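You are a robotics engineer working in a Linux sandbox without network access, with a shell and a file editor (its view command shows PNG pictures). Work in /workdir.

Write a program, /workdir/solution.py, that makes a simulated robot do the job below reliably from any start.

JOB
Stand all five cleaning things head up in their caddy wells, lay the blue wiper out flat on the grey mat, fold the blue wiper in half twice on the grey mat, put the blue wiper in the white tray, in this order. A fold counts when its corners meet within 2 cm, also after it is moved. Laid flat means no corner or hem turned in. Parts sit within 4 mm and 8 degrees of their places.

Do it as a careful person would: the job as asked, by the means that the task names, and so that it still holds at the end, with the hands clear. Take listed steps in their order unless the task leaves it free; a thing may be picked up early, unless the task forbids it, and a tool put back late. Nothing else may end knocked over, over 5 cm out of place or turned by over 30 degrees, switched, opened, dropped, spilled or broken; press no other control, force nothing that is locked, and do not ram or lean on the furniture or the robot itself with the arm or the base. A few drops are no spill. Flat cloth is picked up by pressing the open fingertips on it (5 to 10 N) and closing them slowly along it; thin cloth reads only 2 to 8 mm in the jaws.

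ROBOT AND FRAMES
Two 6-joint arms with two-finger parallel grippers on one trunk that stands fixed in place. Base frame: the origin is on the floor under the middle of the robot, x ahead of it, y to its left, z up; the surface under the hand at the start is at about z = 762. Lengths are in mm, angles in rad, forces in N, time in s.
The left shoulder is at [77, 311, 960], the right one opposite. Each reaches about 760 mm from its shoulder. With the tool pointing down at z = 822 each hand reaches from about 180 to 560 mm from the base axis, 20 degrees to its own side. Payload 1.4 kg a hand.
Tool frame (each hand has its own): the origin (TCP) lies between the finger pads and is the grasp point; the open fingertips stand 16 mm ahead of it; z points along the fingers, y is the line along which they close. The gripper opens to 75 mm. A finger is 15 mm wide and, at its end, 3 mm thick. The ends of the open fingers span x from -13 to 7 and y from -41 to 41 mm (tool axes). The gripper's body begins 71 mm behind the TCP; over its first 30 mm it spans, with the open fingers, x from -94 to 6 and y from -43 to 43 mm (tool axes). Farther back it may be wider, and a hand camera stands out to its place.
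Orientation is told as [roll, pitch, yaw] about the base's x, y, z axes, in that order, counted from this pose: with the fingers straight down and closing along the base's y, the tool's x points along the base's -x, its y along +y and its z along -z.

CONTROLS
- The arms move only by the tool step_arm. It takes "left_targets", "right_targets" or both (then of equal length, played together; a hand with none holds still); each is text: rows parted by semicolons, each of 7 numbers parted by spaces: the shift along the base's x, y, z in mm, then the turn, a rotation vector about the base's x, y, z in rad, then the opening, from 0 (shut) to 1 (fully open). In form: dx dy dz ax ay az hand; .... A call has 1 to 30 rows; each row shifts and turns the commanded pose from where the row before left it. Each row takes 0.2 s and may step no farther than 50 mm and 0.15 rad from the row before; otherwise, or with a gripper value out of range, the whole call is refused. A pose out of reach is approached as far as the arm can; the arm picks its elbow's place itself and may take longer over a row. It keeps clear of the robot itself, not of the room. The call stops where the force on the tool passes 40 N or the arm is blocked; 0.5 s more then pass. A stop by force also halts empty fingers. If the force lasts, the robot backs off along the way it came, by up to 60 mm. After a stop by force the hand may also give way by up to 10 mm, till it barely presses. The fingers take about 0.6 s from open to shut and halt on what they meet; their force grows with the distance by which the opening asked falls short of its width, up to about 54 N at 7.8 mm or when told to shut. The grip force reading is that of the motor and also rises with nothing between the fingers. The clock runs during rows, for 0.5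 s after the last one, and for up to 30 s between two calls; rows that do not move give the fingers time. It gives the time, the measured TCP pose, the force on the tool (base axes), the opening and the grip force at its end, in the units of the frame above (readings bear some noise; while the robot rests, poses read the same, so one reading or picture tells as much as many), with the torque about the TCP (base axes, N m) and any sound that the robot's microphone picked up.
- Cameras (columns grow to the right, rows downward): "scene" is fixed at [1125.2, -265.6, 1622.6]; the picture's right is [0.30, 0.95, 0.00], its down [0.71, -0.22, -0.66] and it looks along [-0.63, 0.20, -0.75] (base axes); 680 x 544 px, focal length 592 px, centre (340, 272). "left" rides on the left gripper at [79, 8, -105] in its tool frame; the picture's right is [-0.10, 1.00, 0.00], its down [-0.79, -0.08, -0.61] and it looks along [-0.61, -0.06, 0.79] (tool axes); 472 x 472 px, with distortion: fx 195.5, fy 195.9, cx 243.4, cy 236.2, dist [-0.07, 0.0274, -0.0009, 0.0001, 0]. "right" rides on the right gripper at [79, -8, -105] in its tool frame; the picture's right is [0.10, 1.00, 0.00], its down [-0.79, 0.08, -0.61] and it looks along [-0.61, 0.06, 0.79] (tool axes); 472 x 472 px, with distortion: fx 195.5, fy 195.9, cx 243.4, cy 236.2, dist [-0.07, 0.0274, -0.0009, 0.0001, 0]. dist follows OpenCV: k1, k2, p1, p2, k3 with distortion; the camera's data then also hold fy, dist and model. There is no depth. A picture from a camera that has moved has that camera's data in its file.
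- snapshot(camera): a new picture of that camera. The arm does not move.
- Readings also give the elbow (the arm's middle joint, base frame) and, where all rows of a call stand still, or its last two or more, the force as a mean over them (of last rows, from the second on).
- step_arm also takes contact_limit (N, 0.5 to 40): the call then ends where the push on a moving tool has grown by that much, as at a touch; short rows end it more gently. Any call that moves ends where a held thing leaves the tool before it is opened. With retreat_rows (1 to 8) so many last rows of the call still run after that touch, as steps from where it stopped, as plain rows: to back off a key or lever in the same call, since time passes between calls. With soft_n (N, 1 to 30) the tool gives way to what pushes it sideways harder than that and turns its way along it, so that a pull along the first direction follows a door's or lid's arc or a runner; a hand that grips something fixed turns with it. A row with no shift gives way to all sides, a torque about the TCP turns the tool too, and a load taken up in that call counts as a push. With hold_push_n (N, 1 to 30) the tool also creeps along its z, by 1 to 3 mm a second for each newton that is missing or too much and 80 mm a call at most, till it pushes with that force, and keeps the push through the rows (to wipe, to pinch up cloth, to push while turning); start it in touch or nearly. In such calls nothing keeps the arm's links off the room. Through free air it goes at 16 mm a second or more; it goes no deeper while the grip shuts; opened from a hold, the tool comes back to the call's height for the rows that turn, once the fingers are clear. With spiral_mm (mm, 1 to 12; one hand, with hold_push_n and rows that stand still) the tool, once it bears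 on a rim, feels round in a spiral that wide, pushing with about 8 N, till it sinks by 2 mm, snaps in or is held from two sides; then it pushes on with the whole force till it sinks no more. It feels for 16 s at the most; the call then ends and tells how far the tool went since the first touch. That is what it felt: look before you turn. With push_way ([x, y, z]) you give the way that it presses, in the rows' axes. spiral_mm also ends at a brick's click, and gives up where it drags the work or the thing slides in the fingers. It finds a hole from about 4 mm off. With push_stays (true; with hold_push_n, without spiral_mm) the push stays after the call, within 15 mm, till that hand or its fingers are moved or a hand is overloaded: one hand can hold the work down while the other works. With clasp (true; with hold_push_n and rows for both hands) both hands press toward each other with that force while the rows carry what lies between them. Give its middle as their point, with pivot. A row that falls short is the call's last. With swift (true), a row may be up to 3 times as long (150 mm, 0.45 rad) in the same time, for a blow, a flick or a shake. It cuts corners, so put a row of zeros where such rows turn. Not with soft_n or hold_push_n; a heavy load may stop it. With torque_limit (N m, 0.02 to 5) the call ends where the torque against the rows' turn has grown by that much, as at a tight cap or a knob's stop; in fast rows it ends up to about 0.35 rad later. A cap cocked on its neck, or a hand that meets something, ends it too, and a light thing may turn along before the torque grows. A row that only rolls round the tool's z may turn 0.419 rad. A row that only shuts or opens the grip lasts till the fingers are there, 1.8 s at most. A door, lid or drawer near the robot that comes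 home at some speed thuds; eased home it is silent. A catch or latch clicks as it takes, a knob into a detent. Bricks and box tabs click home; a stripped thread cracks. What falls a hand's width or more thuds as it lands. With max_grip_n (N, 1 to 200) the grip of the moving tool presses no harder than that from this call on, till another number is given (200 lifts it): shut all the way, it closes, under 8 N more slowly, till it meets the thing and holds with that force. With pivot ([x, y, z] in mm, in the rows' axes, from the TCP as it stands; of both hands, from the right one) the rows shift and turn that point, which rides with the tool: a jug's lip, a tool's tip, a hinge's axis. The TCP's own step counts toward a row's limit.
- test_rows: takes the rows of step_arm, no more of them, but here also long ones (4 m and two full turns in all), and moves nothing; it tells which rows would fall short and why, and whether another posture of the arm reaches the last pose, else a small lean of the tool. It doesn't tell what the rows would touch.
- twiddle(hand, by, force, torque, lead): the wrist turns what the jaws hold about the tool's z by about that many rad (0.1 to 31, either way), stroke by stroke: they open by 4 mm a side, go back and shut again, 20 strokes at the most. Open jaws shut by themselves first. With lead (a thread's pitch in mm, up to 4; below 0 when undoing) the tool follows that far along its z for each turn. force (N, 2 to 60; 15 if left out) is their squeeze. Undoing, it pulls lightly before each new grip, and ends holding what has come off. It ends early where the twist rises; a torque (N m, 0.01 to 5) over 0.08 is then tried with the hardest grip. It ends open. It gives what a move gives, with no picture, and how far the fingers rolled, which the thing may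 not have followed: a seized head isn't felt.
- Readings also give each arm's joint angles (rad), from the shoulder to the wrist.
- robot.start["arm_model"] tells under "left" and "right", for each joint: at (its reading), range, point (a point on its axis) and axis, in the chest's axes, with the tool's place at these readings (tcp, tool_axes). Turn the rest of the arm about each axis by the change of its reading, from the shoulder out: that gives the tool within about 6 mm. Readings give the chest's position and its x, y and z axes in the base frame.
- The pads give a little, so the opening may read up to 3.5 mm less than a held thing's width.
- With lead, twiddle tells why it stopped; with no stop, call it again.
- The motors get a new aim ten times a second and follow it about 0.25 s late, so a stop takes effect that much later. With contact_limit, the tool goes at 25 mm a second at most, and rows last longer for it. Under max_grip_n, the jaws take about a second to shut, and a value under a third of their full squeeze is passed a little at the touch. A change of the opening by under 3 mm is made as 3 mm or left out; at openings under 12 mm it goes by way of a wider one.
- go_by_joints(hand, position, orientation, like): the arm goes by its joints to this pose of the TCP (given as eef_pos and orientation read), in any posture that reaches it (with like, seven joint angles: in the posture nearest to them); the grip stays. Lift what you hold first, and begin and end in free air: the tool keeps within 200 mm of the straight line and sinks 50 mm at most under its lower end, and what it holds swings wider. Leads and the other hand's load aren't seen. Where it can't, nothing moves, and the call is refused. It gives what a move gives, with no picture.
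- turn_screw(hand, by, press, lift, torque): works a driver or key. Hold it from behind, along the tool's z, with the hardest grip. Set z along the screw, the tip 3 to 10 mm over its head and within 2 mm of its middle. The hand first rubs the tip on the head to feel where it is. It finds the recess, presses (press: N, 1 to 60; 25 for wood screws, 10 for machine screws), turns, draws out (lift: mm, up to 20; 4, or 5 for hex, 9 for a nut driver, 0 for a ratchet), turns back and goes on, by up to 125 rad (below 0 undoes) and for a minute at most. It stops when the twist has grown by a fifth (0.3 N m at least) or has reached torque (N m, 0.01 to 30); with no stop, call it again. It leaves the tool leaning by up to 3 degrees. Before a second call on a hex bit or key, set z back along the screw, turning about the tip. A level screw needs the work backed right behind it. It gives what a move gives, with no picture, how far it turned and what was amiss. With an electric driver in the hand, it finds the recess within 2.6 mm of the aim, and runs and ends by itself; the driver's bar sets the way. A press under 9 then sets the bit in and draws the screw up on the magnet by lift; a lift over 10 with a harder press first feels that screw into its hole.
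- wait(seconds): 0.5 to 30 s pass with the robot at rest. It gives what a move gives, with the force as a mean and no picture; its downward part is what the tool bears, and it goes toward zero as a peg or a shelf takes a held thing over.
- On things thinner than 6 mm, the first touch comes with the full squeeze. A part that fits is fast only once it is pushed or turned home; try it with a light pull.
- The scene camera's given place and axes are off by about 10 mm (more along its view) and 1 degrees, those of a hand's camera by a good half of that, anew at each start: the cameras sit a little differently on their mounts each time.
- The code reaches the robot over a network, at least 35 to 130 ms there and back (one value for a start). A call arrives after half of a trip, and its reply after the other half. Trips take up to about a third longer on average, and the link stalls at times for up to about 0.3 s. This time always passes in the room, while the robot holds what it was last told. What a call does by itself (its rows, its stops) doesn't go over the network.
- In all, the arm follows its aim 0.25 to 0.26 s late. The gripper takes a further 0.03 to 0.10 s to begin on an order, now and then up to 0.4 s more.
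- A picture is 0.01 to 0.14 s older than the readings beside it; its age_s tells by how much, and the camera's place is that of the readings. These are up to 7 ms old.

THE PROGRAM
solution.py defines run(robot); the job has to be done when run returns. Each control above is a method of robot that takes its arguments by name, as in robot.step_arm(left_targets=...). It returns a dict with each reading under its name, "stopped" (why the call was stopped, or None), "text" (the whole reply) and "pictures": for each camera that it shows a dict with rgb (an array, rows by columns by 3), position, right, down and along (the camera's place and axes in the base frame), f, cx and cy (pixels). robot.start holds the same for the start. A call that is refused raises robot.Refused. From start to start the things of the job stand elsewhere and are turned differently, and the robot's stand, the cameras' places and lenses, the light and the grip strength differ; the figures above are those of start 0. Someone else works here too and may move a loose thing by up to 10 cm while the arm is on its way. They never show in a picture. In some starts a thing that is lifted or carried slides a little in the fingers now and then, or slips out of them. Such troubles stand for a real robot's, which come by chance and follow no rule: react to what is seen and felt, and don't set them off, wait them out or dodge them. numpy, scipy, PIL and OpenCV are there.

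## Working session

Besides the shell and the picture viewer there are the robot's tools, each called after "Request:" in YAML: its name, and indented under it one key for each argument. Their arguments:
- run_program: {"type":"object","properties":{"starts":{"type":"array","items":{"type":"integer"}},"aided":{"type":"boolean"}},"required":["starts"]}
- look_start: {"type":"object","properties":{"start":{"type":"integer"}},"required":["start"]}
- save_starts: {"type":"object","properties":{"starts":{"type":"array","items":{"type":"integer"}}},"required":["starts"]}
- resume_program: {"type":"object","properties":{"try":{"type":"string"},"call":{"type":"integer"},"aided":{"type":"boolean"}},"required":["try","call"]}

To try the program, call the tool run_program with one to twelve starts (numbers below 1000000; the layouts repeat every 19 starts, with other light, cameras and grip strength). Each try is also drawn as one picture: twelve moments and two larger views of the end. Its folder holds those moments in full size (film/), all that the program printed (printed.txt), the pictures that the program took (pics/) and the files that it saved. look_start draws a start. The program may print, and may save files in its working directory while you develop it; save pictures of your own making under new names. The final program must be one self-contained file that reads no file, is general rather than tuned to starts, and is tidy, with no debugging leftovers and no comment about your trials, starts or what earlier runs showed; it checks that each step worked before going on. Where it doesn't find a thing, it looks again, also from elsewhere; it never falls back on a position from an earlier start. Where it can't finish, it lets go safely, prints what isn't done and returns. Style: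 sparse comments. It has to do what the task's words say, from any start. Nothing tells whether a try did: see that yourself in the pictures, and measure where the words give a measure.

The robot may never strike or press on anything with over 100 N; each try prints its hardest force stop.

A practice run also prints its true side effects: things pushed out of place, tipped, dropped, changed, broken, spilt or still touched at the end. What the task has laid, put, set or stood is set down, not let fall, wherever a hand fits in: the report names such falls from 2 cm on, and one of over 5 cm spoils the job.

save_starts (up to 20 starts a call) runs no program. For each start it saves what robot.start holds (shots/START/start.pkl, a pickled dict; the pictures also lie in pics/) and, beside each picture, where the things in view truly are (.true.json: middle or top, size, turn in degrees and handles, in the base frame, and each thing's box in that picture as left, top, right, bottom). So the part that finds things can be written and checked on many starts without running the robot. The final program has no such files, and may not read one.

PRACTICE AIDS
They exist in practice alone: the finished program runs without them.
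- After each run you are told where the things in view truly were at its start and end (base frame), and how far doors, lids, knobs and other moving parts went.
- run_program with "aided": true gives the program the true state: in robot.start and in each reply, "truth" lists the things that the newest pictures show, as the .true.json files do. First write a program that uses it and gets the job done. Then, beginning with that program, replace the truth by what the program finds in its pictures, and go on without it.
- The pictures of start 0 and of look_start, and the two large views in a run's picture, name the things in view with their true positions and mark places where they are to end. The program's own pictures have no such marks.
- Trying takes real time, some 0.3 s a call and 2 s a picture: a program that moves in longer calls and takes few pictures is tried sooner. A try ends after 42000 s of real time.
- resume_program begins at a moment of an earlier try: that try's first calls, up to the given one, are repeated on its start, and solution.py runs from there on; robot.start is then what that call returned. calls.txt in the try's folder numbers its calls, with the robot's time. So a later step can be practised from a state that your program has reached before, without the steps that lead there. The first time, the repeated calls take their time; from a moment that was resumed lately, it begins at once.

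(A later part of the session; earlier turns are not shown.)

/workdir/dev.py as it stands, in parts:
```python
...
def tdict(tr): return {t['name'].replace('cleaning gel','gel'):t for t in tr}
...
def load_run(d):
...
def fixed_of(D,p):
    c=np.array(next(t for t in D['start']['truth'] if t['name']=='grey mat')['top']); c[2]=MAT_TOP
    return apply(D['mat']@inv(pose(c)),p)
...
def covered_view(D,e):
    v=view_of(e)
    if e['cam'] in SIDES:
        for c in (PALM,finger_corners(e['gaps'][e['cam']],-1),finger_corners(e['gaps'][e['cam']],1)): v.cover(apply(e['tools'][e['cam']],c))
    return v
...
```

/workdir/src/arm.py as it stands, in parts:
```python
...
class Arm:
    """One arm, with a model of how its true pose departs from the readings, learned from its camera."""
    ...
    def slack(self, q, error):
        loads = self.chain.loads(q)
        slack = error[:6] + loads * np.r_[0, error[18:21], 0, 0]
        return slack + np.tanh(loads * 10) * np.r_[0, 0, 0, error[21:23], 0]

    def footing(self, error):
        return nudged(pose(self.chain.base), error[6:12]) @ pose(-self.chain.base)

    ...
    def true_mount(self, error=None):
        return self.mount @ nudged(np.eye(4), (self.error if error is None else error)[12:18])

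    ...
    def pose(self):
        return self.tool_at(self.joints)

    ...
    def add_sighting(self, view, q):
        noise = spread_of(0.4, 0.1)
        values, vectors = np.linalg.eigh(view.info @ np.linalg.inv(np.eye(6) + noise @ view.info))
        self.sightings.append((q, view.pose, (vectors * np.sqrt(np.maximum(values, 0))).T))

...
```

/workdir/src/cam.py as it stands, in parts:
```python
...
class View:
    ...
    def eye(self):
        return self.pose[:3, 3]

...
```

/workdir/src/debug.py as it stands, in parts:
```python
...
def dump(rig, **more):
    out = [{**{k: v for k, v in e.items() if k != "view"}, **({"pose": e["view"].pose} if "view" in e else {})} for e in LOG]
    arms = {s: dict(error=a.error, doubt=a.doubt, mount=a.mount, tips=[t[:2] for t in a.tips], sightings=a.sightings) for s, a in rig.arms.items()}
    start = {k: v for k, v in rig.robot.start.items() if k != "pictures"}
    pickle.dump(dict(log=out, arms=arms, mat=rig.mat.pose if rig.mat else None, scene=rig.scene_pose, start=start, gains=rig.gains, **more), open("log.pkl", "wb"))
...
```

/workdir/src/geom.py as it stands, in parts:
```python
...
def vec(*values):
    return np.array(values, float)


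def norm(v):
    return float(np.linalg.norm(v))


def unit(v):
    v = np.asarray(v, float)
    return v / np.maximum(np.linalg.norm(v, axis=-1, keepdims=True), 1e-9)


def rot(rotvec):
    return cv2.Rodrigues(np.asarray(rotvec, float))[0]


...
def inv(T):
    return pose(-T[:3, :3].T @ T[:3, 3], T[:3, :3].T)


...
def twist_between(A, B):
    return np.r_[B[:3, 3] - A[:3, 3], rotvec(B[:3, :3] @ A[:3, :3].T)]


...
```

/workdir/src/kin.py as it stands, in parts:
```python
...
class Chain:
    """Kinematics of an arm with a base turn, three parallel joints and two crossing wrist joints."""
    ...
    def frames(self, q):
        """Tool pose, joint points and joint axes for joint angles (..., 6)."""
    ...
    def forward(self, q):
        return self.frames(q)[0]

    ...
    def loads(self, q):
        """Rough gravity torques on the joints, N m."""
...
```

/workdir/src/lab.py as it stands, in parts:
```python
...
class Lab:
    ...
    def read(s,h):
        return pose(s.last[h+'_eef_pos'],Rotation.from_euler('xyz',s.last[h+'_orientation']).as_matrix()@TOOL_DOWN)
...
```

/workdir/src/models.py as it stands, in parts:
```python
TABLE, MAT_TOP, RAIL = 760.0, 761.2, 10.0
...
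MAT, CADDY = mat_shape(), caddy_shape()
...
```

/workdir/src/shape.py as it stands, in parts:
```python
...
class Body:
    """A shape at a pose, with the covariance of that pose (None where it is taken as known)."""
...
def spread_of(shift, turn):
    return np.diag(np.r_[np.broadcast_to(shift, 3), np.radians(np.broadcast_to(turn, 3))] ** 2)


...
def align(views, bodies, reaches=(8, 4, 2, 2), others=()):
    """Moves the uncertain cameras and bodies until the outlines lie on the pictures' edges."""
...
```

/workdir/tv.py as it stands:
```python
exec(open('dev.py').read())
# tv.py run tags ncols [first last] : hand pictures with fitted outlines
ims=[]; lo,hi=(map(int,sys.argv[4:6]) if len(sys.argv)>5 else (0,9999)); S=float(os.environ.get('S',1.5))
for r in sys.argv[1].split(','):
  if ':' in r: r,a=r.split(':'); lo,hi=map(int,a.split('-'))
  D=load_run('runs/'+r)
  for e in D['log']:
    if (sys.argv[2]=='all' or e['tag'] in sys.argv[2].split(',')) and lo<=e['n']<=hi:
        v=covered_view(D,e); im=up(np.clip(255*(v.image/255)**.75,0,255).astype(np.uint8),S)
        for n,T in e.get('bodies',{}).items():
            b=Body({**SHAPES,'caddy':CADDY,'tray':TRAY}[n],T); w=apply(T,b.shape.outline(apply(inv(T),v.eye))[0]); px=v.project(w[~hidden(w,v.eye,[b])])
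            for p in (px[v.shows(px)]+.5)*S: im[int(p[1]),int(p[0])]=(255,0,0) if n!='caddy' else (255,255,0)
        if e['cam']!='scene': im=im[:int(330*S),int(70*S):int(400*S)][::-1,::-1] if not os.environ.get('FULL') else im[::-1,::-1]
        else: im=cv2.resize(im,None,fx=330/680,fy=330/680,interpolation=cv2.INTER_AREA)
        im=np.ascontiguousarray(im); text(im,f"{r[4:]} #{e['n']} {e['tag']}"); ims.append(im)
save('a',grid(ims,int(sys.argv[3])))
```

```bash
cd /workdir; python3 - <<'E'
import re
o=[]
for l in open('runs/095_start22/dbg.txt'):
    n=int(re.search(r'#(\d+)',l).group(1))
    if not 150<n<295: continue
    if ' step ' in l: o.append('['+' '.join(re.findall(r'\[([^\]]*)\]',l)[1].split())+']')
    if '] in ' in l: print(n,' '.join(o),' '.join(l.split('] in')[1].split())[:42]); o=[]
E
grep -E "^#(15[0-6]|16[2-9]|23[3-9]|24[01]|28[6-9]|29[01]) " runs/095_start22/trace.txt | sed 's/  */ /g' | cut -c1-140
```

```text
157 [1.2 2.9 2.2] [1.2 2.6 1.8] [2.3 1.5 1.6] [7.1 -0.1 -0.4] [5.6 -0.1 -1.] [ 0.9 -0.5 0. ] ease 7 [2.5 0. 0. ] [ 5.6 
171 [-5.6 0.9 -0.3] [-6.6 1.3 -1.4] [-6.4 -3.2 -6.2] [-6.5 -3.3 -11.2] [-6.9 -2.8 -12.9] [ 0.9 -0.5 0. ] ease 7 [-2.5 0. 0. ] [ -6.
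185 [-4. 3.5 0.6] [-4.9 4.4 0.4] [-3.9 1.4 -0.2] [-2.3 0.3 -2.2] [-1. 3.3 -2.3] [ 0.9 -0.5 0. ] ease 7 [0. 2.5 0. ] [-1. 3
199 [-3.3 -1. 0.8] [-3.7 -1.8 0.2] [-3.2 -3.4 -0.4] [-2.2 -2.8 -2.5] [-5.4 -0.9 -15.4] [ 0.9 -0.5 0. ] ease 7 [ 0. -2.5 0. ] [ -5
213 [-3.4 1. -0.1] [-4.5 0.6 -2.8] [-3.5 -1.5 -3.] [-3.8 -4.4 -12.1] [-4.8 -2.4 -13.1] [ 0.9 -0.5 0. ] ease 7 [0 0 0] [ -4.8 -2.4
242 [5.9 1.7 2.6] [5.3 1.7 1.7] [4.2 -0.3 1.1] [-1.1 -3.8 -14.5] [-1.3 -4.3 -16.1] [-0.7 -0.7 -0. ] ease 7 [2.5 0. 0. ] [ -1.
255 [1. 3.1 2.9] [1.2 1.8 2.6] [0.4 1.9 1.8] [-2.1 -3.9 -11.6] [-2.2 -4.2 -14.7] [-0.7 -0.7 -0. ] ease 7 [-2.5 0. 0. ] [ -2
267 [3.4 7.1 3.6] [3.7 5.1 2.9] [3.9 4.3 2.7] [2.1 4.6 1.6] [2.5 4.9 1.8] [-0.7 -0.7 -0. ] ease 7 [0. 2.5 0. ] [2.5 
281 [2.6 -0.1 2.9] [1.7 0.5 2.4] [2.1 -1.6 1.7] [-1.6 -6.3 -12.] [-1.9 -6.6 -13.4] [-0.7 -0.7 -0. ] ease 7 [ 0. -2.5 0. ] [ -
292 [1.6 2.2 4.] [2.3 1.3 3.5] [2.3 0.2 2.9] [1.1 1. 2.5] [1.2 1.2 2.] [-0.7 -0.7 -0. ] ease 7 [0 0 0] [1.2 1.2 2
#150 216.7 l n10 d [ 13.4 -5.1 -15.7] lag [ 1.7 -2.8 -2.9] q [0.48, 0.4, 0.21, -0.62, 0.3, -0.11] F [-1.9 -0.2 1.2] 
#151 218.1 l n4 d [ 1.6 -2.5 -2.9] lag [ 1.1 -2.6 -4.9] q [0.42, 0.65, 0.02, -0.26, 0.36, 0.07] F [ 0.9 1.1 -0.1] 
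#152 219.6 l n4 d [-1.1 -0.1 -2. ] lag [ 1.5 -2. -4.9] q [0.39, 0.74, -0.03, -0.44, 0.37, 0.06] F [-0.5 0.5 1. ] 
#153 220.4 l n1 d [ 0.5 0.7 -5.6] lag [ 0.7 -3.1 -7.1] q [0.45, 0.92, -0.18, 0.13, 0.35, 0.02] F [-0.8 0. 0.4] 
#154 221.9 l n4 d [ -8.3 -6. -15.1] lag [ -7.7 -8.8 -21.8] q [0.56, 1.63, 0.44, 1.77, 0.52, 0.34] F [-0.8 0.3 2.9] 
#155 222.9 l n2 d [ 1.3 -6.8 -4.7] lag [ -8. -14.5 -26.2] q [0.71, 1.94, 0.72, 1.86, -0.59, 0.71] F [-0.4 -0.1 3.2] 
#156 225.7 l n11 d [-12.2 5.9 -3.1] lag [-13. -12.3 -28.1] q [0.06, 1.6, 1.13, 2.61, -0.66, 0.49] F [0.8 0.8 3.2] 
#162 233.5 l n10 d [ 9.8 -5.9 -16.6] lag [ 1.6 -1.9 -3. ] q [0.36, 0.5, -0.14, -0.09, 0.16, -0.28] F [0.3 1.3 1.1] 
#163 234.9 l n4 d [ 1.2 -1.7 -2.9] lag [ 1.1 -2.4 -4.6] q [0.4, 0.63, -0.01, -0.21, 0.28, -0.08] F [-0.5 0.1 0.4] 
#164 236.3 l n4 d [-0.7 -0.7 -1.7] lag [-0.2 -2.6 -5.2] q [0.29, 0.52, 0.3, -0.38, 0.12, -0.12] F [ 0.1 -1. 0. ] 
#165 237.8 l n4 d [-1.2 -0.2 -0.6] lag [ 0.4 -0.8 -4.6] q [0.1, 0.66, 0.12, -0.56, -0.03, -0.17] F [-1.3 0.7 0.3] 
#166 239.2 l n4 d [0.8 1.9 0.6] lag [ 0.4 -2.2 -3.5] q [0.24, 0.38, 0.23, -0.39, -0.0, -0.15] F [-0.1 -0.2 0.8] 
#167 240.1 l n1 d [-0. -1.4 -4.6] lag [ 0.7 -1.7 -3.2] q [0.22, 0.41, 0.26, -0.63, 0.0, -0.16] F [-0.8 1. 1.3] 
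#168 241.6 l n4 d [ -8.2 -6. -15. ] lag [ -6.7 -7.9 -17.1] q [0.35, 1.18, 0.41, 1.64, -0.08, 0.18] F [-1.5 -1.3 1.9] 
#169 242.8 l n2 d [ 1.3 -6.8 -4.7] lag [ -6.4 -10.9 -17. ] q [0.42, 1.05, 0.69, 1.43, -0.75, 0.43] F [-1.7 -0.2 2.1] 
#233 339.3 l n12 d [-12.7 -11.9 -24.2] lag [ 0.1 1.5 -3.8] q [-0.07, 0.82, 0.13, -1.57, 0.51, -1.13] F [ 0.2 0.1 -0.7] 
#234 340.7 l n4 d [-0.6 2.3 -3.6] lag [-2. 3.7 -4.4] q [-0.4, 0.61, 0.69, -2.19, 0.31, -1.42] F [-0.7 1.1 1.6] 
#235 342.1 l n4 d [-2.1 2. -0.7] lag [ 0.5 3.1 -5.6] q [-0.34, 1.14, -0.22, -1.29, 0.12, -1.01] F [ 1. -0.9 1.4] 
#236 343.6 l n4 d [ 2.3 -0.9 -1.3] lag [ 1. 2.5 -2.9] q [-0.26, 0.62, 0.26, -2.07, 0.09, -1.03] F [-1. -0.2 0.2] 
#237 345.0 l n4 d [ 1.6 -0.5 2.9] lag [ 0.2 1.1 -4.5] q [-0.1, 0.73, 0.28, -1.55, 0.14, -0.7] F [-1.2 -0.2 0.3] 
#238 346.0 l n2 d [-1.2 -1.4 -6.9] lag [-1. 2. -7.] q [-0.28, 0.83, 0.57, -1.79, -0.16, -0.62] F [ 1. -1. 1.6] 
#239 347.3 l n3 d [ -5. -3.8 -12.2] lag [ -5.3 -1.7 -18.1] q [-0.25, 1.25, 1.12, -0.59, -1.88, -1.32] F [ 0.8 -1. 2.8] 
#240 348.5 l n3 d [-6.7 -4.4 -8.7] lag [-10.3 -3.9 -26. ] q [-0.29, 1.5, 1.51, 0.47, -3.08, -2.82] F [0. 0.7 2.8] 
#241 351.8 l n13 d [12.2 11.3 4.1] lag [ -6.7 -3.9 -12.3] q [-0.11, 0.79, 0.23, 1.44, -1.78, -1.51] F [0.1 1.8 0.7] 
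#286 416.0 l n12 d [-14. -12. -22.4] lag [ 1. 1.5 -5. ] q [-0.08, 1.01, 0.37, -2.6, 0.38, -1.33] F [ 0.1 0.4 -0.1] 
#287 417.2 l n3 d [ 0.9 2.2 -4.8] lag [ 1.9 1.3 -4.1] q [-0.05, 1.07, -0.14, -1.83, 0.35, -1.1] F [ 2. -0.3 0.1] 
#288 418.2 l n1 d [ 0.7 -0.2 -4.4] lag [ 2.5 1.5 -8. ] q [-0.1, 1.63, -0.11, -2.51, 0.14, -1.36] F [ 1.1 -0.3 0.5] 
#289 419.5 l n3 d [ -4.9 -3.7 -12.1] lag [ -3. -0.8 -19.4] q [-0.29, 1.9, 0.43, -0.63, -1.77, -1.56] F [ 0.3 -0.3 2.2] 
#290 420.9 l n3 d [-6.6 -4.2 -8.7] lag [ -9.6 -3.7 -27.2] q [-0.24, 1.85, 1.43, 0.31, -2.82, -2.42] F [-0.1 1.1 3.4] 
#291 424.1 l n13 d [11.7 10.8 3.5] lag [ -8.5 -5.6 -28.3] q [-0.33, 2.2, 0.51, 1.3, -3.43, -1.5] F [-0.9 -0.1 3.2] 
```

```bash
cd /workdir && for s in 20 25 26 30 32 33; do echo "== $s"; grep -B4 -m2 "caddy isn't where" runs/093_start$s/dbg.txt | sed 's/  */ /g' | cut -c1-110; done
```

```text
== 20
[140 #92] at [-0.7 -0.1 -0. ] [0.5 0.9 0.7]
[142 #94] gap -1.7999999999999972 28.2
[146 #98] sight0 dis s0.58 f59 u0.00 [-10.9 -9.8 8.3] tilt 0/0 [ 0.3 -0.1 -0.2]
[146 #98] sight cad s0.04 f5 u1.00 [-2.2 -3.7 1.4] tilt 1/1 [-3.1 -2.3 -0.1]
[146 #98] TROUBLE the caddy isn't where it was seen l reach 0.25 4/5 j3 beam 164 room 14 swab tube apart 468
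--
[178 #124] at [ 0. 0.2 -0.4] [-1.9 0.7 0.5]
[180 #126] gap -1.2999999999999972 29.7
[184 #130] sight0 dis s0.62 f51 u0.00 [-8.4 -6.7 8.6] tilt 1/0 [ 0.2 0.2 -0.4]
[184 #130] sight cad s0.04 f5 u1.00 [ 1. -1.4 -1.6] tilt 2/1 [-1.5 -2.4 -0.1]
[184 #130] TROUBLE the caddy isn't where it was seen l reach 0.30 6/7 j3 beam 144 room 13 swab tube apart 455
== 25
[117 #70] at [ 0.5 0.5 -0.5] [ 0.1 -0.6 1. ]
[119 #72] gap -1.0 15.9
[124 #76] sight0 bot s0.94 f58 u0.00 [13.1 6.7 1.1] tilt 1/1 [0.7 0.5 0.1]
[124 #76] sight cad s0.07 f21 u1.00 [ 0.6 1.2 -0.5] tilt 0/0 [-0.9 1.5 -0.1]
[124 #76] TROUBLE the caddy isn't where it was seen l reach 0.26 16/17 j2 beam 120 room 26 caddy apart 512
== 26
[221 #140] at [ 0.3 -2.4 -9.3] [-0.2 -1.3 0.3]
[223 #142] gap -0.8999999999999986 16.7
[228 #146] sight0 tub s0.78 f49 u0.00 [ 2.1 1.2 -0.5] tilt 1/1 [ 0.7 -0. -0.6]
[228 #146] sight cad s0.02 f3 u1.00 [-6.8 5.2 -0.4] tilt 0/0 [ 1.1 -2.9 -0.1]
[228 #146] TROUBLE the caddy isn't where it was seen l reach 0.44 0/13 j5 beam 178 room 12 caddy apart 503
== 30
[262 #161] rim [-6.1 -0.2 29.8] [0. 0.3 4.2]
[263 #162] in [ 4.4 -1.5 24.4] [ 0.7 -1.3 1.1]
[265 #166] sight0 bru s0.33 f25 u0.00 [-0.6 -2.5 1.1] tilt 6/10 [-0.1 -0. 0.2]
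[265 #166] sight cad s0.06 f18 u1.00 [19.8 -1.2 1.5] tilt 0/0 [-0.7 -1.7 -0.1]
[265 #166] TROUBLE the caddy isn't where it was seen l reach 0.72 0/1 j4 beam 157 room 21 gel bottle apart 503
== 32
[163 #117] in [ 6.2 1.5 31.7] [ 1.7 -0.2 3.7]
[180 #119] SPIRAL [ 3.1 -2.6 30.7] [0.6 0.5 3.7]
[183 #122] sight0 dis s0.81 f79 u0.00 [1.1 0.1 2.8] tilt 5/5 [-0.5 0.1 0.1]
[183 #122] sight cad s0.14 f9 u1.00 [10.1 4.3 0.9] tilt 0/0 [-3.3 3.4 -0.4]
[183 #122] TROUBLE the caddy isn't where it was seen l reach 0.36 0/1 j2 beam 321 room 15 swab tube apart 501
== 33
[126 #83] rim [-0.9 0.1 27.5] [ 7.7 -0.5 -1.1]
[127 #84] in [-0.6 -0.5 23.5] [-0.2 -0.3 -0.7]
[129 #88] sight0 dis s0.83 f76 u0.00 [4.7 0.3 4.2] tilt 2/1 [-0.1 -0. 0.3]
[129 #88] sight cad s0.26 f48 u1.00 [5.8 2.8 1.5] tilt 0/0 [-2.8 0.7 1.3]
[129 #88] TROUBLE the caddy isn't where it was seen l reach 0.41 0/1 j2 beam 337 room 23 caddy apart 504
```

```bash
cd /workdir && cat dev.py | head -60; python3 - <<'E'
exec(open('dev.py').read())
import glob
for r in sorted(glob.glob('runs/093_*')):
    D=load_run(r); ch=Chain(D['start'],'left'); o=[]
    for e in D['log']:
        if e['cam']=='left':
            d=np.array(e['lens']['position'])-(ch.forward(e['joints']['left'])@D['arms']['left']['mount'])[:3,3]
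            if norm(d)>1: o.append((e['n'],round(norm(d),1)))
    print(r[9:],o[:14])
E
```

```text
import pickle,sys,glob,os,json
for f in open('/workdir/parts.txt').read().split(): exec(open(f'/workdir/src/{f}.py').read())
np.set_printoptions(precision=2,suppress=True,linewidth=170)
def save(name,im): cv2.imwrite('/workdir/v/'+name+'.png',np.ascontiguousarray(im[...,::-1]) if im.ndim==3 else im)
def grid(ims,nc):
    H=max(i.shape[0] for i in ims);W=max(i.shape[1] for i in ims); nr=(len(ims)+nc-1)//nc
    M=np.zeros((nr*H,nc*W,3),np.uint8)
    for k,im in enumerate(ims):
        if im.ndim==2: im=np.dstack([im]*3)
        M[k//nc*H:k//nc*H+im.shape[0],k%nc*W:k%nc*W+im.shape[1]]=im
    return M
def dots(im,px,col,s=1,r=1):
    for p in np.asarray(px).reshape(-1,2):
        if np.abs(p).max()<5000: cv2.circle(im,(int(round((p[0]+.5)*s-.5)),int(round((p[1]+.5)*s-.5))),r,col,-1)
def up(im,s): return cv2.resize(im,None,fx=s,fy=s,interpolation=cv2.INTER_CUBIC)
def truth_pose(t):
    n=t['name']; c=np.array(t['centre']); L=t['size'][2]; yaw=np.radians(t['yaw'])
    R=rot(yaw*Z)
    if t['tilt']>45: R=R@rot(np.pi/2*X)
    return pose(c-R[:,2]*L/2,R)
def tdict(tr): return {t['name'].replace('cleaning gel','gel'):t for t in tr}
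def outline_im(v,bodies,s=3,reach=2,box=None,others=()):
    im=up(np.clip(v.image,0,255).astype(np.uint8),s); allp=[]
    for b in bodies:
        p=b.shape.outline(apply(inv(b.pose),v.eye))[0]; w=apply(b.pose,p); w=w[~hidden(w,v.eye,[x for x in (*bodies,*others) if x.shape.length>3])]
        px=v.project(w); px=px[v.shows(px)]; allp.append(px); dots(im,px,(255,0,0),s)
        m=match_outline(v,b,reach,[x for x in (*bodies,*others) if x.shape.length>3])
        if m is not None: dots(im,m[1],(0,255,0),s)
    if box=='auto':
        a=np.concatenate(allp)
        if len(a): lo=np.maximum(a.min(0)-12,0).astype(int); hi=(a.max(0)+12).astype(int); im=im[lo[1]*s:hi[1]*s,lo[0]*s:hi[0]*s]
    return im
def load_run(d):
    D=pickle.load(open(d+'/log.pkl','rb'))
    files={}
    for f in sorted(glob.glob(d+'/pics/*.png')):
        b=os.path.basename(f)
        if not b.startswith('000'): files.setdefault(b[4:-4],[]).append(f)
    cnt={}
    for e in D['log']:
        cnt[e['cam']]=cnt.get(e['cam'],0)+1
    idx={c:len(files[c])-cnt[c] for c in cnt}
    for e in D['log']:
        e['file']=files[e['cam']][idx[e['cam']]]; idx[e['cam']]+=1
    return D
def view_of(e):
    v=View({**e['lens'],'rgb':cv2.imread(e['file'])[...,::-1]},e['gain']); v.pose=e['pose']; v.name=e['cam']; return v
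def lines(im,px,col,s=1,closed=False,w=1):
    cv2.polylines(im,[np.round(((np.asarray(px)+.5)*s-.5)*16).astype(np.int32)],closed,col,w,cv2.LINE_AA,4)
def text(im,t,p=(3,14),col=(255,255,0),sc=0.45):
    cv2.putText(im,str(t),(int(p[0]),int(p[1])),cv2.FONT_HERSHEY_SIMPLEX,sc,col,1,cv2.LINE_AA)
def fixed_of(D,p):
    c=np.array(next(t for t in D['start']['truth'] if t['name']=='grey mat')['top']); c[2]=MAT_TOP
    return apply(D['mat']@inv(pose(c)),p)
def top_view(v,centre,half=240,cell=1.0,z=763):
    a=np.arange(half,-half,-cell); P=np.zeros((len(a),len(a),3)); P[...,0]=centre[0]+a[:,None]; P[...,1]=centre[1]+a[None,:]; P[...,2]=z
    return np.clip(v.sample(v.project(P)),0,255).astype(np.uint8), (lambda p:(np.array(centre[:2])+half-np.asarray(p)[...,:2])[...,::-1]/cell)
def cloth_sheet(d,tags=None,top=True,cell=1.3,cams=('scene',)):
    D=load_run(d); ims=[]
    for e in D['log']:
start20 [(73, 1.4), (131, 1.1), (205, 1.1), (237, 1.4)]
start21 [(89, 1.1), (156, 1.2), (201, 1.5), (220, 1.2)]
start22 [(92, 1.0), (154, 7.3), (244, 1.2)]
start23 [(122, 1.0), (156, 1.1), (225, 1.2)]
start25 [(87, 1.5), (246, 1.0)]
start26 [(55, 1.1), (57, 1.0), (61, 1.2), (114, 1.1), (115, 1.2), (125, 1.3)]
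start29 [(100, 1.2), (105, 1.1), (128, 1.2), (130, 2.0), (189, 1.8), (232, 1.2), (299, 1.2), (308, 1.1)]
start30 [(118, 1.6), (163, 1.2), (242, 1.1)]
start31 [(101, 1.7), (103, 1.2), (147, 1.0), (202, 1.2)]
start32 [(64, 1.3), (273, 1.2)]
start33 [(89, 1.4), (139, 1.7)]
start37 [(70, 1.7), (111, 1.1), (131, 1.4), (159, 1.9), (161, 1.2), (178, 1.3), (191, 1.8), (193, 1.0), (250, 1.6)]
```

```bash
cd /workdir && FULL=1 S=1.0 python3 tv.py 093_start20:93-98,093_start25:71-76 all 3
```

```text
(no output)
```

View /workdir/v/a.png

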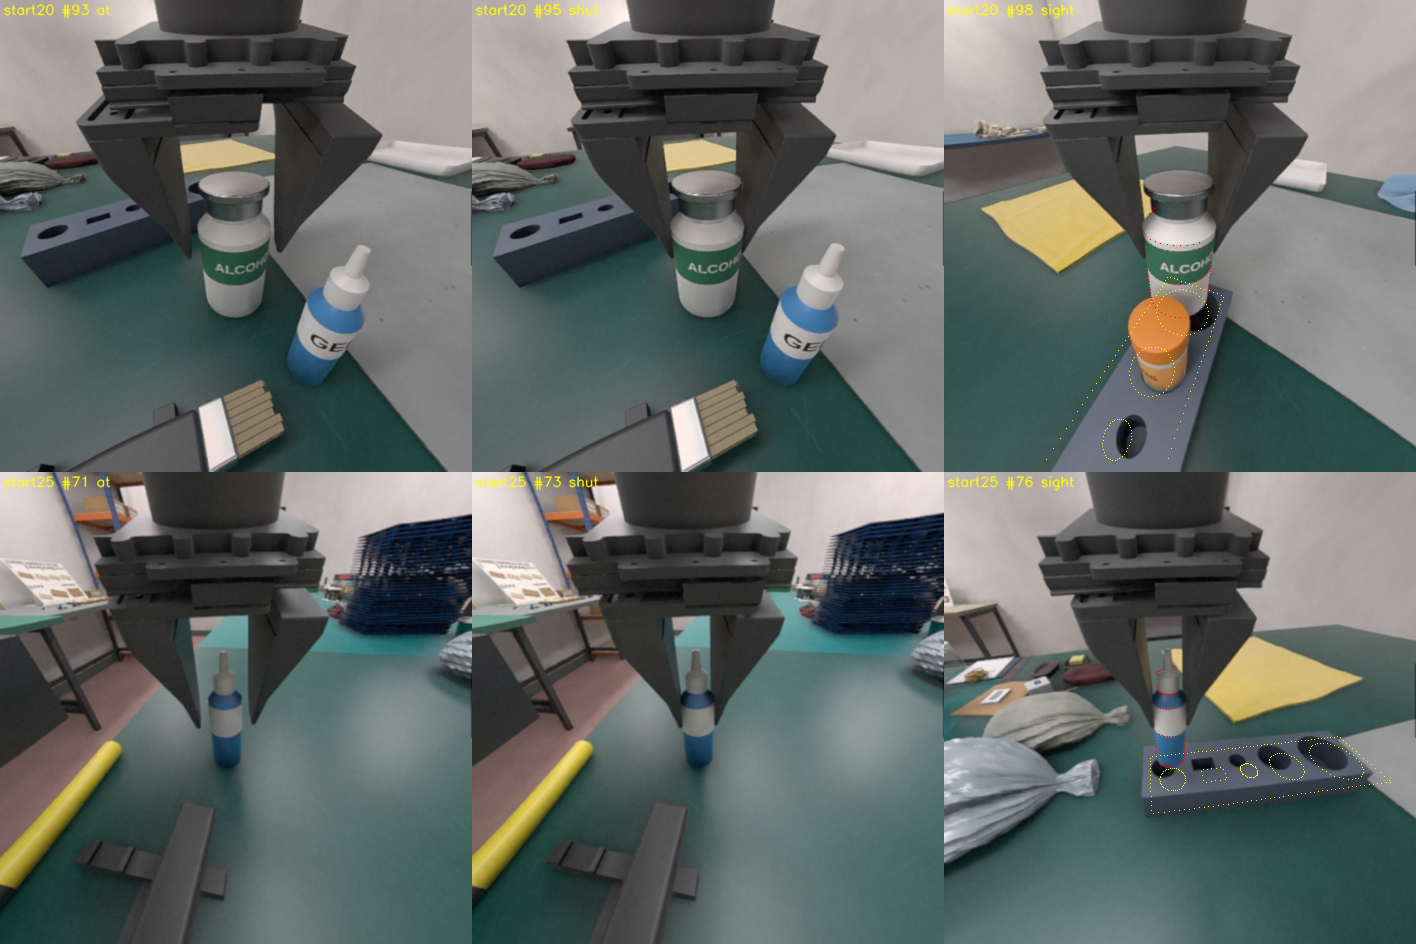

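```bash
cd /workdir && cat src/kin.py | sed -n 1,86p; grep -n "def true_body" -A8 dev.py; python3 - <<'E'
exec(open('dev.py').read())
for r,ns in (('20',(76,78,98,130)),('25',(76,)),('33',(76,78,88))):
    D=load_run('runs/093_start'+r); ch=Chain(D['start'],'left')
    print(r,'err',np.degrees(D['arms']['left']['error'][:6]),np.degrees(D['arms']['left']['error'][18:]))
    qs=np.array([s[0] for s in D['arms']['left']['sightings']]); print(' cal q',qs.min(0),qs.max(0),'loads',ch.loads(qs).min(0),ch.loads(qs).max(0))
    for e in D['log']:
        if e['n'] in ns:
            v=covered_view(D,e); t=tdict(e['truth'])['cleaning caddy']
            C=Body(CADDY,pose(fixed_of(D,vec(*t['centre'][:2],TABLE)),rot(np.radians(t['yaw'])*Z))); p0=v.pose; v.spread=spread_of(10,3)
            align([v],[C],(30,20,12,8,5,3,2,2)); v.spread=None
            tw=twist_between(p0,v.pose); q=e['joints']['left']; tool,pts,axes=ch.frames(q)
            J=np.c_[np.cross(axes,p0[:3,3]-pts),axes].T
            print(e['n'],'share %.2f'%C.share,tw[:3],np.degrees(tw[3:]),'dq',np.degrees(np.linalg.solve(J,tw)),'q',q,'load',ch.loads(q)[3:],'age',e['lens'].get('age_s'))
E
```

```text
def turns(axis, angles):
    """Rotation matrices about one axis for an array of angles."""
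    K = np.cross(np.eye(3), axis)
    angles = np.asarray(angles, float)[..., None, None]
    return np.eye(3) + np.sin(angles) * K + (1 - np.cos(angles)) * (K @ K)


class Chain:
    """Kinematics of an arm with a base turn, three parallel joints and two crossing wrist joints."""

    JOINTS = [0, 1, 3, 4, 5, 6]

    def __init__(self, start, side):
        model = start["arm_model"][side]
        chest = pose(start["chest position"])
        pick = lambda key: np.array(model[key], float)[self.JOINTS]
        self.at, self.range = pick("at"), pick("range")
        self.point, self.axis = apply(chest, pick("point")), unit(pick("axis"))
        R = Rotation.from_matrix(np.array(model["tool_axes"], float).T).as_matrix()
        self.tool = chest @ pose(model["tcp"], R)
        self.base = self.point[0]
        self.outward = np.cross(self.axis[1], Z)
        wrist = self.point[4] + self.axis[4] * ((self.point[5] - self.point[4]) @ self.axis[4])
        self.wrist = apply(inv(self.tool), wrist)
        self.links = self.in_plane(np.array([*self.point[1:4], wrist]))

    def in_plane(self, points):
        """Height plus i times reach: a turn of the parallel joints is then a complex factor."""
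        return points[..., 2] + 1j * ((points - self.base) @ self.outward)

    def frames(self, q):
        """Tool pose, joint points and joint axes for joint angles (..., 6)."""
        q = np.asarray(q, float)
        R, t = np.broadcast_to(np.eye(3), q.shape[:-1] + (3, 3)), np.zeros(3)
        points, axes = [], []
        for j in range(6):
            points.append(R @ self.point[j] + t)
            axes.append(R @ self.axis[j])
            R = R @ turns(self.axis[j], q[..., j] - self.at[j])
            t = points[j] - R @ self.point[j]
        T = np.zeros(q.shape[:-1] + (4, 4))
        T[..., :3, :3], T[..., :3, 3], T[..., 3, 3] = R, t, 1
        return T @ self.tool, np.stack(points, -2), np.stack(axes, -2)

    def forward(self, q):
        return self.frames(q)[0]

    def inverse(self, T):
        """Joint angles (elbow up) for tool poses (..., 4, 4); beyond its reach the elbow's is far out of range."""
        R = T[..., :3, :3]
        wrist = R @ self.wrist + T[..., :3, 3] - self.base
        swing = wrap(np.arctan2(wrist[..., 1], wrist[..., 0]) - bearing(self.outward))
        M = turns(Z, -swing) @ R @ self.tool[:3, :3].T
        across, fifth, sixth = self.axis[1], self.axis[4], self.axis[5]
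        aim = M @ sixth
        slope, level = across @ np.cross(fifth, sixth), across @ sixth
        sway = np.arcsin(np.clip(aim @ across * np.sign(slope), -1, 1)) - np.arctan(level / slope)
        flat = lambda v: v[..., 2] + 1j * (v @ self.outward)
        pitch = np.angle(flat(aim) / flat(turns(fifth, sway) @ sixth))
        spun = np.swapaxes(turns(across, pitch) @ turns(fifth, sway), -1, -2) @ M @ fifth
        roll = np.arctan2(spun @ np.cross(sixth, fifth), spun @ fifth)
        upper, fore, last = np.diff(self.links)
        span = (wrist[..., 2] + self.base[2] + 1j * np.hypot(wrist[..., 0], wrist[..., 1])
                - last * np.exp(1j * pitch) - self.links[0])
        cosine = (np.abs(span) ** 2 - abs(upper) ** 2 - abs(fore) ** 2) / (2 * abs(upper) * abs(fore))
        elbow = np.arccos(np.clip(cosine, -1, 1)) - np.angle(fore / upper)
        shoulder = np.angle(span / (upper + fore * np.exp(1j * elbow)))
        q = self.at + np.stack([swing * self.axis[0, 2], shoulder, elbow - np.clip(cosine - 1, 0, 0.2) * 5,
                                pitch - shoulder - elbow, sway, roll], -1)
        middle = self.range.mean(1)
        return middle + wrap(q - middle)

    def margin(self, q):
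        """How far the joints are from their ends; a nearly straight elbow counts as one."""
        low = self.range[:, 0] + vec(0, 0, 0.25, 0, 0.1, 0)
        high = self.range[:, 1] - vec(0, 0, 0, 0, 0.1, 0)
        return np.minimum(q - low, high - q).min(-1)

    def loads(self, q):
        """Rough gravity torques on the joints, N m."""
        T, points, axes = self.frames(q)
        hand = T[..., :3, :3] @ vec(-45, 0, -90) + T[..., :3, 3]
        centres = np.concatenate([(points[..., 1:5, :] + points[..., 2:6, :]) / 2, hand[..., None, :]], -2)
        weights = vec(11.8, 8.8, 4.4, 3.9, 6.9) * (np.arange(1, 6) >= np.arange(6)[:, None])
        moments = weights @ centres - weights.sum(1)[:, None] * points
        return (np.cross(moments, -Z) * axes).sum(-1) / 1000
77:def true_body(D,T,name):
78-    t=T[{'caddy':'cleaning caddy'}.get(name,name)]; P=truth_pose(t); P[:3,3]=fixed_of(D,P[:3,3]); P[:3,:3]=D['mat'][:3,:3]@P[:3,:3]; return P
20 err [ 0.06 -0.23  0.64 -5.89  3.16  5.69] [0.04 0.1  0.17 0.19 0.02]
 cal q [-0.    0.03  0.37  1.09  1.08 -0.98] [0.91 1.13 1.71 1.43 1.99 1.33] loads [ 0.    5.38  5.08  0.14 -0.24 -0.  ] [ 0.   12.55  5.52  0.7   0.28  0.  ]
98 share 0.55 [ 8.79  4.44 -7.07] [1.32 0.11 1.73] dq [-0.8   5.6  -8.89  3.64  1.38  0.7 ] q [ 0.3   1.09  0.56  1.31  1.37 -0.55] load [0.45 0.12 0.  ] age 0.023
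130 share 0.57 [ 6.68  1.54 -6.26] [1.4  0.25 1.56] dq [-0.38  4.38 -6.58  2.66  1.48  0.93] q [ 0.29  1.07  0.65  1.24  1.37 -0.55] load [0.46 0.12 0.  ] age 0.015
25 err [-0.21  0.28 -0.78  4.11 -4.28  3.65] [0.06 0.07 0.58 0.22 0.23]
 cal q [-0.5   0.01  0.67  0.72  1.17 -1.48] [0.94 0.96 1.78 1.45 2.12 1.35] loads [ 0.    5.3   5.16  0.24 -0.3  -0.  ] [ 0.   12.24  5.84  0.93  0.22  0.  ]
76 share 0.94 [-11.1   -6.18   0.24] [ 0.07  0.51 -0.39] dq [ 0.53 -7.14 13.9  -6.27  0.2   0.06] q [-0.19  1.08  0.58  1.13  1.53 -0.43] load [ 0.71  0.02 -0.  ] age 0.124
33 err [ 0.18  0.01 -1.01  3.87 -2.23 -4.28] [0.05 0.04 0.55 0.22 0.2 ]
 cal q [-0.53 -0.02  0.56  0.63  1.13 -1.32] [0.84 1.01 1.86 1.42 2.08 1.45] loads [ 0.    5.05  5.19  0.26 -0.28 -0.  ] [ 0.   12.43  5.82  0.93  0.25  0.  ]
76 share 0.80 [-7.03 -4.31 -0.31] [0.05 0.51 1.31] dq [ 0.31 -3.2   6.35 -2.97  0.77  1.46] q [-0.08  1.09  0.59  1.02  1.35 -0.51] load [ 0.8   0.12 -0.  ] age 0.077
78 share 0.76 [-9.16 -4.51  0.07] [-0.08  0.34  1.27] dq [ 0.27 -6.41 12.65 -6.22  0.61  1.45] q [-0.09  1.16  0.5   1.04  1.34 -0.51] load [ 0.81  0.12 -0.  ] age 0.099
88 share 0.79 [-5.   -1.46 -0.72] [0.02 0.43 1.54] dq [ 0.   -1.33  2.76 -1.32  0.76  1.38] q [-0.09  1.03  0.73  0.9   1.34 -0.51] load [ 0.86  0.12 -0.  ] age 0.093
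```

```bash
cd /workdir && cat > an6.py <<'E'
exec(open('dev.py').read())
out={}
for r in sorted(glob.glob('runs/093_*')):
    D=load_run(r); ch=Chain(D['start'],'left'); rows=[]; last=None; seen=[]
    for e in D['log']:
        if e['cam']!='left' or e['n']<63 or e['tag'] not in('sight','hover','find'): continue
        q=e['joints']['left']
        if any(np.abs(q-s).max()<0.04 for s in seen): continue
        t=tdict(e['truth']).get('cleaning caddy')
        if not t: continue
        seen.append(q); v=covered_view(D,e)
        C=Body(CADDY,pose(fixed_of(D,vec(*t['centre'][:2],TABLE)),D['mat'][:3,:3]@rot(np.radians(t['yaw'])*Z))); p0=v.pose; v.spread=spread_of(10,0.5)
        align([v],[C],(20,12,8,5,3,2,2)); v.spread=None
        if C.share>0.5 and C.found>70: rows.append(dict(n=e['n'],q=q,pose=v.pose,tw=twist_between(p0,v.pose),info=v.info,tag=e['tag']))
    out[r]=dict(rows=rows,arm=D['arms']['left'],start=D['start'])
pickle.dump(out,open('/tmp/an6.pkl','wb'))
E
python3 an6.py; python3 - <<'E'
exec(open('dev.py').read())
np.set_printoptions(precision=1)
out=pickle.load(open('/tmp/an6.pkl','rb'))
for r,o in out.items():
    ch=Chain(o['start'],'left'); up,fo,_=np.diff(ch.links); E=o['arm']['error']
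    print(r[14:],'w',np.degrees(E[3:6]),'base',E[6:9],' '.join('%.2f:%s'%(x['q'][2],str(x['tw'][:3].round().astype(int).tolist()).replace(' ','')) for x in sorted(o['rows'],key=lambda x:x['q'][2])[:7]))
print('straight',ch.at[2]-np.angle(fo/up),ch.range.tolist())
E
```

```text
20 w [-5.9  3.2  5.7] base [-15.2   0.8   4.1] 0.56:[9,8,-9] 0.65:[7,6,-8] 0.65:[6,7,-6] 0.85:[3,1,-4] 0.87:[2,2,-4] 0.97:[0,0,-2] 0.98:[0,1,-3]
21 w [ 2.5  0.4 -2.4] base [ 9.9  4.1 -4.2] 0.69:[-2,-3,0] 0.74:[-3,-3,0] 0.85:[0,0,2] 1.37:[-1,-3,-2] 1.40:[-1,-5,2] 1.43:[0,0,2] 1.48:[1,-3,2]
22 w [-0.1  2.  -1.9] base [ 2.6 11.9 -2.2] 0.67:[-3,1,-1] 0.70:[-3,2,-1] 0.85:[-2,2,-2] 1.36:[0,2,1] 1.43:[-1,2,1] 1.47:[-1,1,-2] 1.53:[-1,-2,-1]
23 w [-1.3  0.4  2.8] base [ 10.1 -17.7  -0.9] 0.83:[-1,0,-1] 0.99:[-2,2,-1] 1.09:[0,1,0] 1.11:[-2,0,0] 1.15:[-2,-1,-1] 1.20:[-1,0,-1] 1.20:[-1,-1,-1]
25 w [ 4.1 -4.3  3.6] base [13.2 -1.6 -5.3] 0.58:[-12,-7,0] 0.91:[-6,-3,1] 0.95:[-5,0,2] 1.02:[-4,-3,0] 1.02:[-3,-1,1] 1.04:[-4,-3,1] 1.42:[-1,1,1]
26 w [ 3.2  1.  -0.9] base [13.7  6.3 -6.1] 0.67:[-1,-2,0] 0.80:[0,0,2] 0.88:[0,-2,2] 0.90:[-1,-1,2] 1.34:[0,-2,2] 1.40:[-1,-2,2] 1.42:[-1,-2,1]
29 w [0.1 1.4 0.5] base [11.3 12.7 -0.4] 0.56:[0,0,-2] 0.60:[-1,1,-2] 0.66:[-1,0,-2] 0.74:[-5,2,-2] 0.76:[-3,2,0] 0.88:[2,0,-2] 0.90:[-4,3,0]
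30 w [-4.2 -0.   0.8] base [-13.5  -1.5   3. ] 0.91:[-2,-1,-1] 0.96:[-2,-1,-1] 0.97:[0,-1,0] 1.01:[-1,0,-1] 1.04:[-2,-1,-1] 1.27:[-1,0,0] 1.39:[0,1,0]
31 w [ 0.1 -1.4 -1.2] base [ 9.1 33.9  0. ] 0.65:[-1,3,0] 0.71:[0,4,-1] 0.72:[-1,3,0] 1.39:[-1,-2,0] 1.41:[0,-1,0] 1.48:[-1,-2,0] 1.58:[2,0,0]
32 w [-1.8  0.9 -1.4] base [-1.4 33.1 -0.6] 0.55:[-2,-1,-3] 0.57:[-2,0,0] 0.61:[-1,2,0] 0.68:[0,1,-1] 0.70:[-2,2,-2] 0.73:[-2,-2,-2] 0.79:[-2,3,-2]
33 w [ 3.9 -2.2 -4.3] base [20.2 10.9 -6.2] 0.40:[-10,-6,0] 0.50:[-8,-4,0] 0.51:[-8,-2,1] 0.59:[-6,-3,-1] 0.61:[-6,-1,1] 0.66:[-5,-2,1] 0.70:[-4,-4,1]
37 w [-7.3 -1.6  0.8] base [-12.   -2.4   9.2] 0.62:[5,-2,-1] 0.68:[5,-3,-3] 0.84:[3,-4,1] 0.89:[3,-1,1] 0.90:[-3,1,3] 0.93:[1,-3,-1] 0.99:[-5,0,4]
straight 0.24037699079559194 [[-2.58309, 3.01942], [-1.53589, 2.05949], [0.03491, 3.05433], [-1.53589, 1.53589], [0.03491, 3.10669], [-2.05949, 2.05949]]
```

```bash
cd /workdir && cat > an7.py <<'E'
exec(open('dev.py').read())
np.set_printoptions(precision=1)
out=pickle.load(open('/tmp/an6.pkl','rb'))
def make(o):
    a=Arm.__new__(Arm); a.chain=Chain(o['start'],'left'); a.mount=o['arm']['mount']; a.sign=1; return a
def fit(o,model,use_caddy=True):
    a=make(o); S=list(o['arm']['sightings']); nm=len(S); a.sightings=[]
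    class V: pass
    for x in o['rows']:
        v=V(); v.pose=x['pose']; v.info=x['info']*0.3; a.add_sighting(v,x['q'])
    S+=a.sightings
    q,seen,roots=(np.array(c) for c in zip(*S))
    DO=Arm.DOUBT.copy(); ex=np.full(12,1e-6)
    if 'J' in model: DO[1:3]=np.radians(4)
    if 'L' in model: ex[:2]=10
    if 'G' in model: ex[2:8]=0.03
    if 'R' in model: ex[8:10]=15
    def misses(s,use=use_caddy):
        e=Arm.USUAL+s[:23]*DO; x=s[23:35]*ex; g=s[35:]*vec(2,2,0.005)
        qq=q+a.slack(q,e)+(q-vec(0,.5,1.3,1,1.57,0))*x[2:8]
        T,p,ax=a.chain.frames(qq)
        T[:,:3,3]+=unit(p[:,2]-p[:,1])*x[0]+unit(p[:,3]-p[:,2])*x[1]+ax[:,1]*x[8]+np.cross(ax[:,1],Z)*x[9]
        cams=a.footing(e)@T@a.true_mount(e)
        cams[nm:]=pose((400+g[0],g[1],0),rot(g[2]*Z))@pose((-400,0,0))@cams[nm:]
        tw=np.c_[cams[:,:3,3]-seen[:,:3,3],Rotation.from_matrix(cams[:,:3,:3]@seen[:,:3,:3].transpose(0,2,1)).as_rotvec()]
        r=(roots@tw[...,None])[...,0]
        return np.r_[(r if use else r[:nm]).ravel(),s]
    f=optimize.least_squares(misses,np.zeros(38),loss='soft_l1',f_scale=2.5,max_nfev=25)
    r=misses(f.x,True)[:-38].reshape(-1,6)
    return f.cost,Arm.USUAL+f.x[:23]*DO,f.x[23:35]*ex,np.sqrt((r[:nm]**2).mean()),np.sqrt((r[nm:]**2).mean())
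if __name__=='__main__':
  for r,o in out.items():
    res={m:fit(o,m) for m in ('A','J','L','G','R','JLGR')}
    e=res['J'][1]
    print(r[14:],' '.join('%s %.0f'%(m,v[0]) for m,v in res.items()),'J:',np.degrees(e[:6]),e[6:9],np.degrees(e[9:12]),'pred %.1f %.1f'%(fit(o,'A',False)[4],fit(o,'J',False)[4]))
E
time python3 an7.py
```

```text
20 A 320 J 316 L 318 G 303 R 317 JLGR 294 J: [ 0.  -1.5  1.8 -5.9  3.4  5.8] [-11.8  -1.9   4.1] [-0.3 -0.4 -0.3] pred 3.8 3.8
21 A 101 J 101 L 100 G 93 R 99 JLGR 88 J: [ 0.1  0.  -0.3  3.   0.4 -2.1] [11.6  3.7 -3.9] [ 0.4 -0.6 -0.7] pred 1.9 2.0
22 A 43 J 43 L 42 G 37 R 41 JLGR 35 J: [ 0.1  0.  -0.2  0.1  2.1 -1.5] [ 3.2 11.2 -4.2] [-0.1 -1.1 -0.7] pred 1.5 1.5
23 A 54 J 53 L 53 G 51 R 52 JLGR 47 J: [ 0.1  0.6  0.1 -1.3  0.4  3.2] [ 10.4 -17.3   0.7] [ 0.  -1.3 -0.5] pred 1.2 1.2
25 A 139 J 136 L 120 G 131 R 127 JLGR 106 J: [-0.2  0.4 -2.1  4.9 -4.3  3.9] [12.4 -1.7 -6.9] [ 0.4 -0.6  1.3] pred 3.5 3.5
26 A 150 J 150 L 147 G 144 R 149 JLGR 136 J: [-0.1 -0.1  0.1  2.5  1.2 -0.7] [15.5  4.8 -3.8] [ 0.2 -0.8  0.7] pred 2.3 2.6
29 A 147 J 146 L 147 G 139 R 142 JLGR 133 J: [ 0.1 -0.5  0.2  0.2  1.4  0.5] [11.7 12.3 -3.1] [ 0.1 -0.7 -0.6] pred 2.6 2.6
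30 A 88 J 88 L 82 G 83 R 83 JLGR 78 J: [-0.1 -0.7  0.  -3.4  0.   0.8] [-11.8  -1.9  -1. ] [-0.  -0.7  0.3] pred 1.5 1.7
31 A 37 J 37 L 37 G 37 R 37 JLGR 35 J: [-0.1  0.4  0.7 -0.1 -1.4 -1.2] [10.3 32.7 -0.5] [ 0.3 -1.3  0.9] pred 1.7 1.7
32 A 67 J 67 L 67 G 61 R 66 JLGR 59 J: [ 0.2 -0.2  0.2 -1.4  0.9 -1.7] [ 0.3 32.8 -2.9] [ 0.1 -1.2 -0.9] pred 1.5 1.5
33 A 201 J 198 L 176 G 188 R 182 JLGR 139 J: [ 0.2  0.9 -2.2  5.1 -2.2 -3.9] [19.2 13.2 -9.5] [ 0.2 -0.4 -1.3] pred 3.3 3.3
37 A 208 J 193 L 165 G 181 R 205 JLGR 144 J: [-0.1 -3.7  3.2 -6.8 -1.7  1.1] [-6.7 -4.1  0.1] [ 0.3 -0.7  0.5] pred 2.8 2.7
real	0m53.738s
user	1m8.080s
sys	0m0.132s
```

```bash
cd /workdir && cat > an8.py <<'E'
from an7 import *
def fit2(o,lam,use_caddy=True,w=1.0,mode='D'):
    a=make(o); S=list(o['arm']['sightings']); nm=len(S); a.sightings=[]
    class V: pass
    for x in o['rows']:
        v=V(); v.pose=x['pose']; v.info=x['info']*0.3; a.add_sighting(v,x['q'])
    S+=a.sightings
    q,seen,roots=(np.array(c) for c in zip(*S)); DO=Arm.DOUBT
    T,p,ax=a.chain.frames(q)
    J=np.concatenate([np.cross(ax,T[:,None,:3,3]-p)/1000,ax*w],-1).transpose(0,2,1); JJ=J@J.transpose(0,2,1)
    P=np.eye(6)-JJ@np.linalg.inv(JJ+lam**2*np.eye(6))
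    def misses(s,use=use_caddy):
        e=Arm.USUAL+s[:23]*DO; x=s[23:26]*20; g=s[26:]*vec(2,2,0.005)
        T=a.chain.forward(q+a.slack(q,e)); T[:,:3,3]-=P[:,:3,:3]@x
        cams=a.footing(e)@T@a.true_mount(e)
        cams[nm:]=pose((400+g[0],g[1],0),rot(g[2]*Z))@pose((-400,0,0))@cams[nm:]
        tw=np.c_[cams[:,:3,3]-seen[:,:3,3],Rotation.from_matrix(cams[:,:3,:3]@seen[:,:3,:3].transpose(0,2,1)).as_rotvec()]
        r=(roots@tw[...,None])[...,0]; misses.tw=tw
        return np.r_[(r if use else r[:nm]).ravel(),s]
    f=optimize.least_squares(misses,np.zeros(29),loss='soft_l1',f_scale=2.5,max_nfev=25)
    r=misses(f.x,True)[:-29].reshape(-1,6)
    return f.cost,Arm.USUAL+f.x[:23]*DO,f.x[23:26]*20,np.sqrt((r[:nm]**2).mean()),np.sqrt((r[nm:]**2).mean()),misses.tw,q,r
if __name__=='__main__':
  for r,o in out.items():
    res={m:fit2(o,m) for m in (.01,.02,.035,.05,.1)}
    b=res[.035]
    print(r[14:],' '.join('%s: %.0f'%(m,v[0]) for m,v in res.items()),np.degrees(b[1][:6]),b[1][6:9],'fade',b[2])
E
time python3 an8.py
```

```text
20 0.01: 306 0.02: 306 0.035: 309 0.05: 311 0.1: 311 [ 0.2 -1.   0.8 -5.2  3.3  5.9] [-13.3  -0.6   2.5] fade [ -0.3   3.6 -16.4]
21 0.01: 89 0.02: 88 0.035: 90 0.05: 92 0.1: 94 [ 0.2 -0.  -0.1  2.8  0.4 -2.2] [12.4  3.3 -5. ] fade [ 14.4  -3.5 -20.5]
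22 0.01: 42 0.02: 42 0.035: 41 0.05: 41 0.1: 39 [ 0.1  0.   0.  -0.2  2.  -1.4] [ 3.3 11.3 -3.4] fade [-1.5  3.8  7.8]
23 0.01: 53 0.02: 52 0.035: 52 0.05: 51 0.1: 50 [ 0.1  0.3  0.  -1.2  0.4  3.2] [ 10.9 -17.7  -0.3] fade [ 1.9 -7.3 -8.5]
25 0.01: 95 0.02: 78 0.035: 75 0.05: 79 0.1: 102 [ 0.1  0.3 -0.8  4.3 -4.3  3.9] [14.6 -1.6 -6.1] fade [22.5 22.3  7.9]
26 0.01: 114 0.02: 112 0.035: 117 0.05: 126 0.1: 142 [-0.3 -0.2  0.7  2.   1.2 -0.8] [16.7  4.1 -1.5] fade [ 10.1 -10.2  14.3]
29 0.01: 146 0.02: 145 0.035: 145 0.05: 145 0.1: 144 [ 0.1 -0.4  0.3 -0.   1.3  0.5] [11.9 12.5 -2.7] fade [2.  5.7 4.4]
30 0.01: 82 0.02: 78 0.035: 79 0.05: 81 0.1: 83 [-0.  -0.7 -0.  -3.2 -0.   0.9] [-12.1  -0.8  -2.1] fade [ 5.2 15.5 -8.1]
31 0.01: 37 0.02: 36 0.035: 36 0.05: 35 0.1: 35 [-0.1  0.2  0.7 -0.1 -1.4 -1.2] [10.8 32.3 -0.7] fade [  6.1  -6.1 -10.5]
32 0.01: 67 0.02: 66 0.035: 66 0.05: 66 0.1: 66 [ 0.2 -0.2  0.4 -1.7  0.9 -1.7] [ 0.4 32.8 -1.6] fade [0.4 3.  5.7]
33 0.01: 137 0.02: 119 0.035: 105 0.05: 107 0.1: 137 [ 0.8  0.   0.   3.4 -2.2 -3.9] [23.2 11.1 -4.5] fade [ 20.7  -5.1 -11. ]
37 0.01: 198 0.02: 189 0.035: 183 0.05: 181 0.1: 181 [ 0.  -1.2  1.3 -6.5 -1.7  1.1] [-11.5  -1.7   5.3] fade [-20.3  14.2  37.6]
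real	0m22.555s
user	0m22.647s
sys	0m0.088s
```

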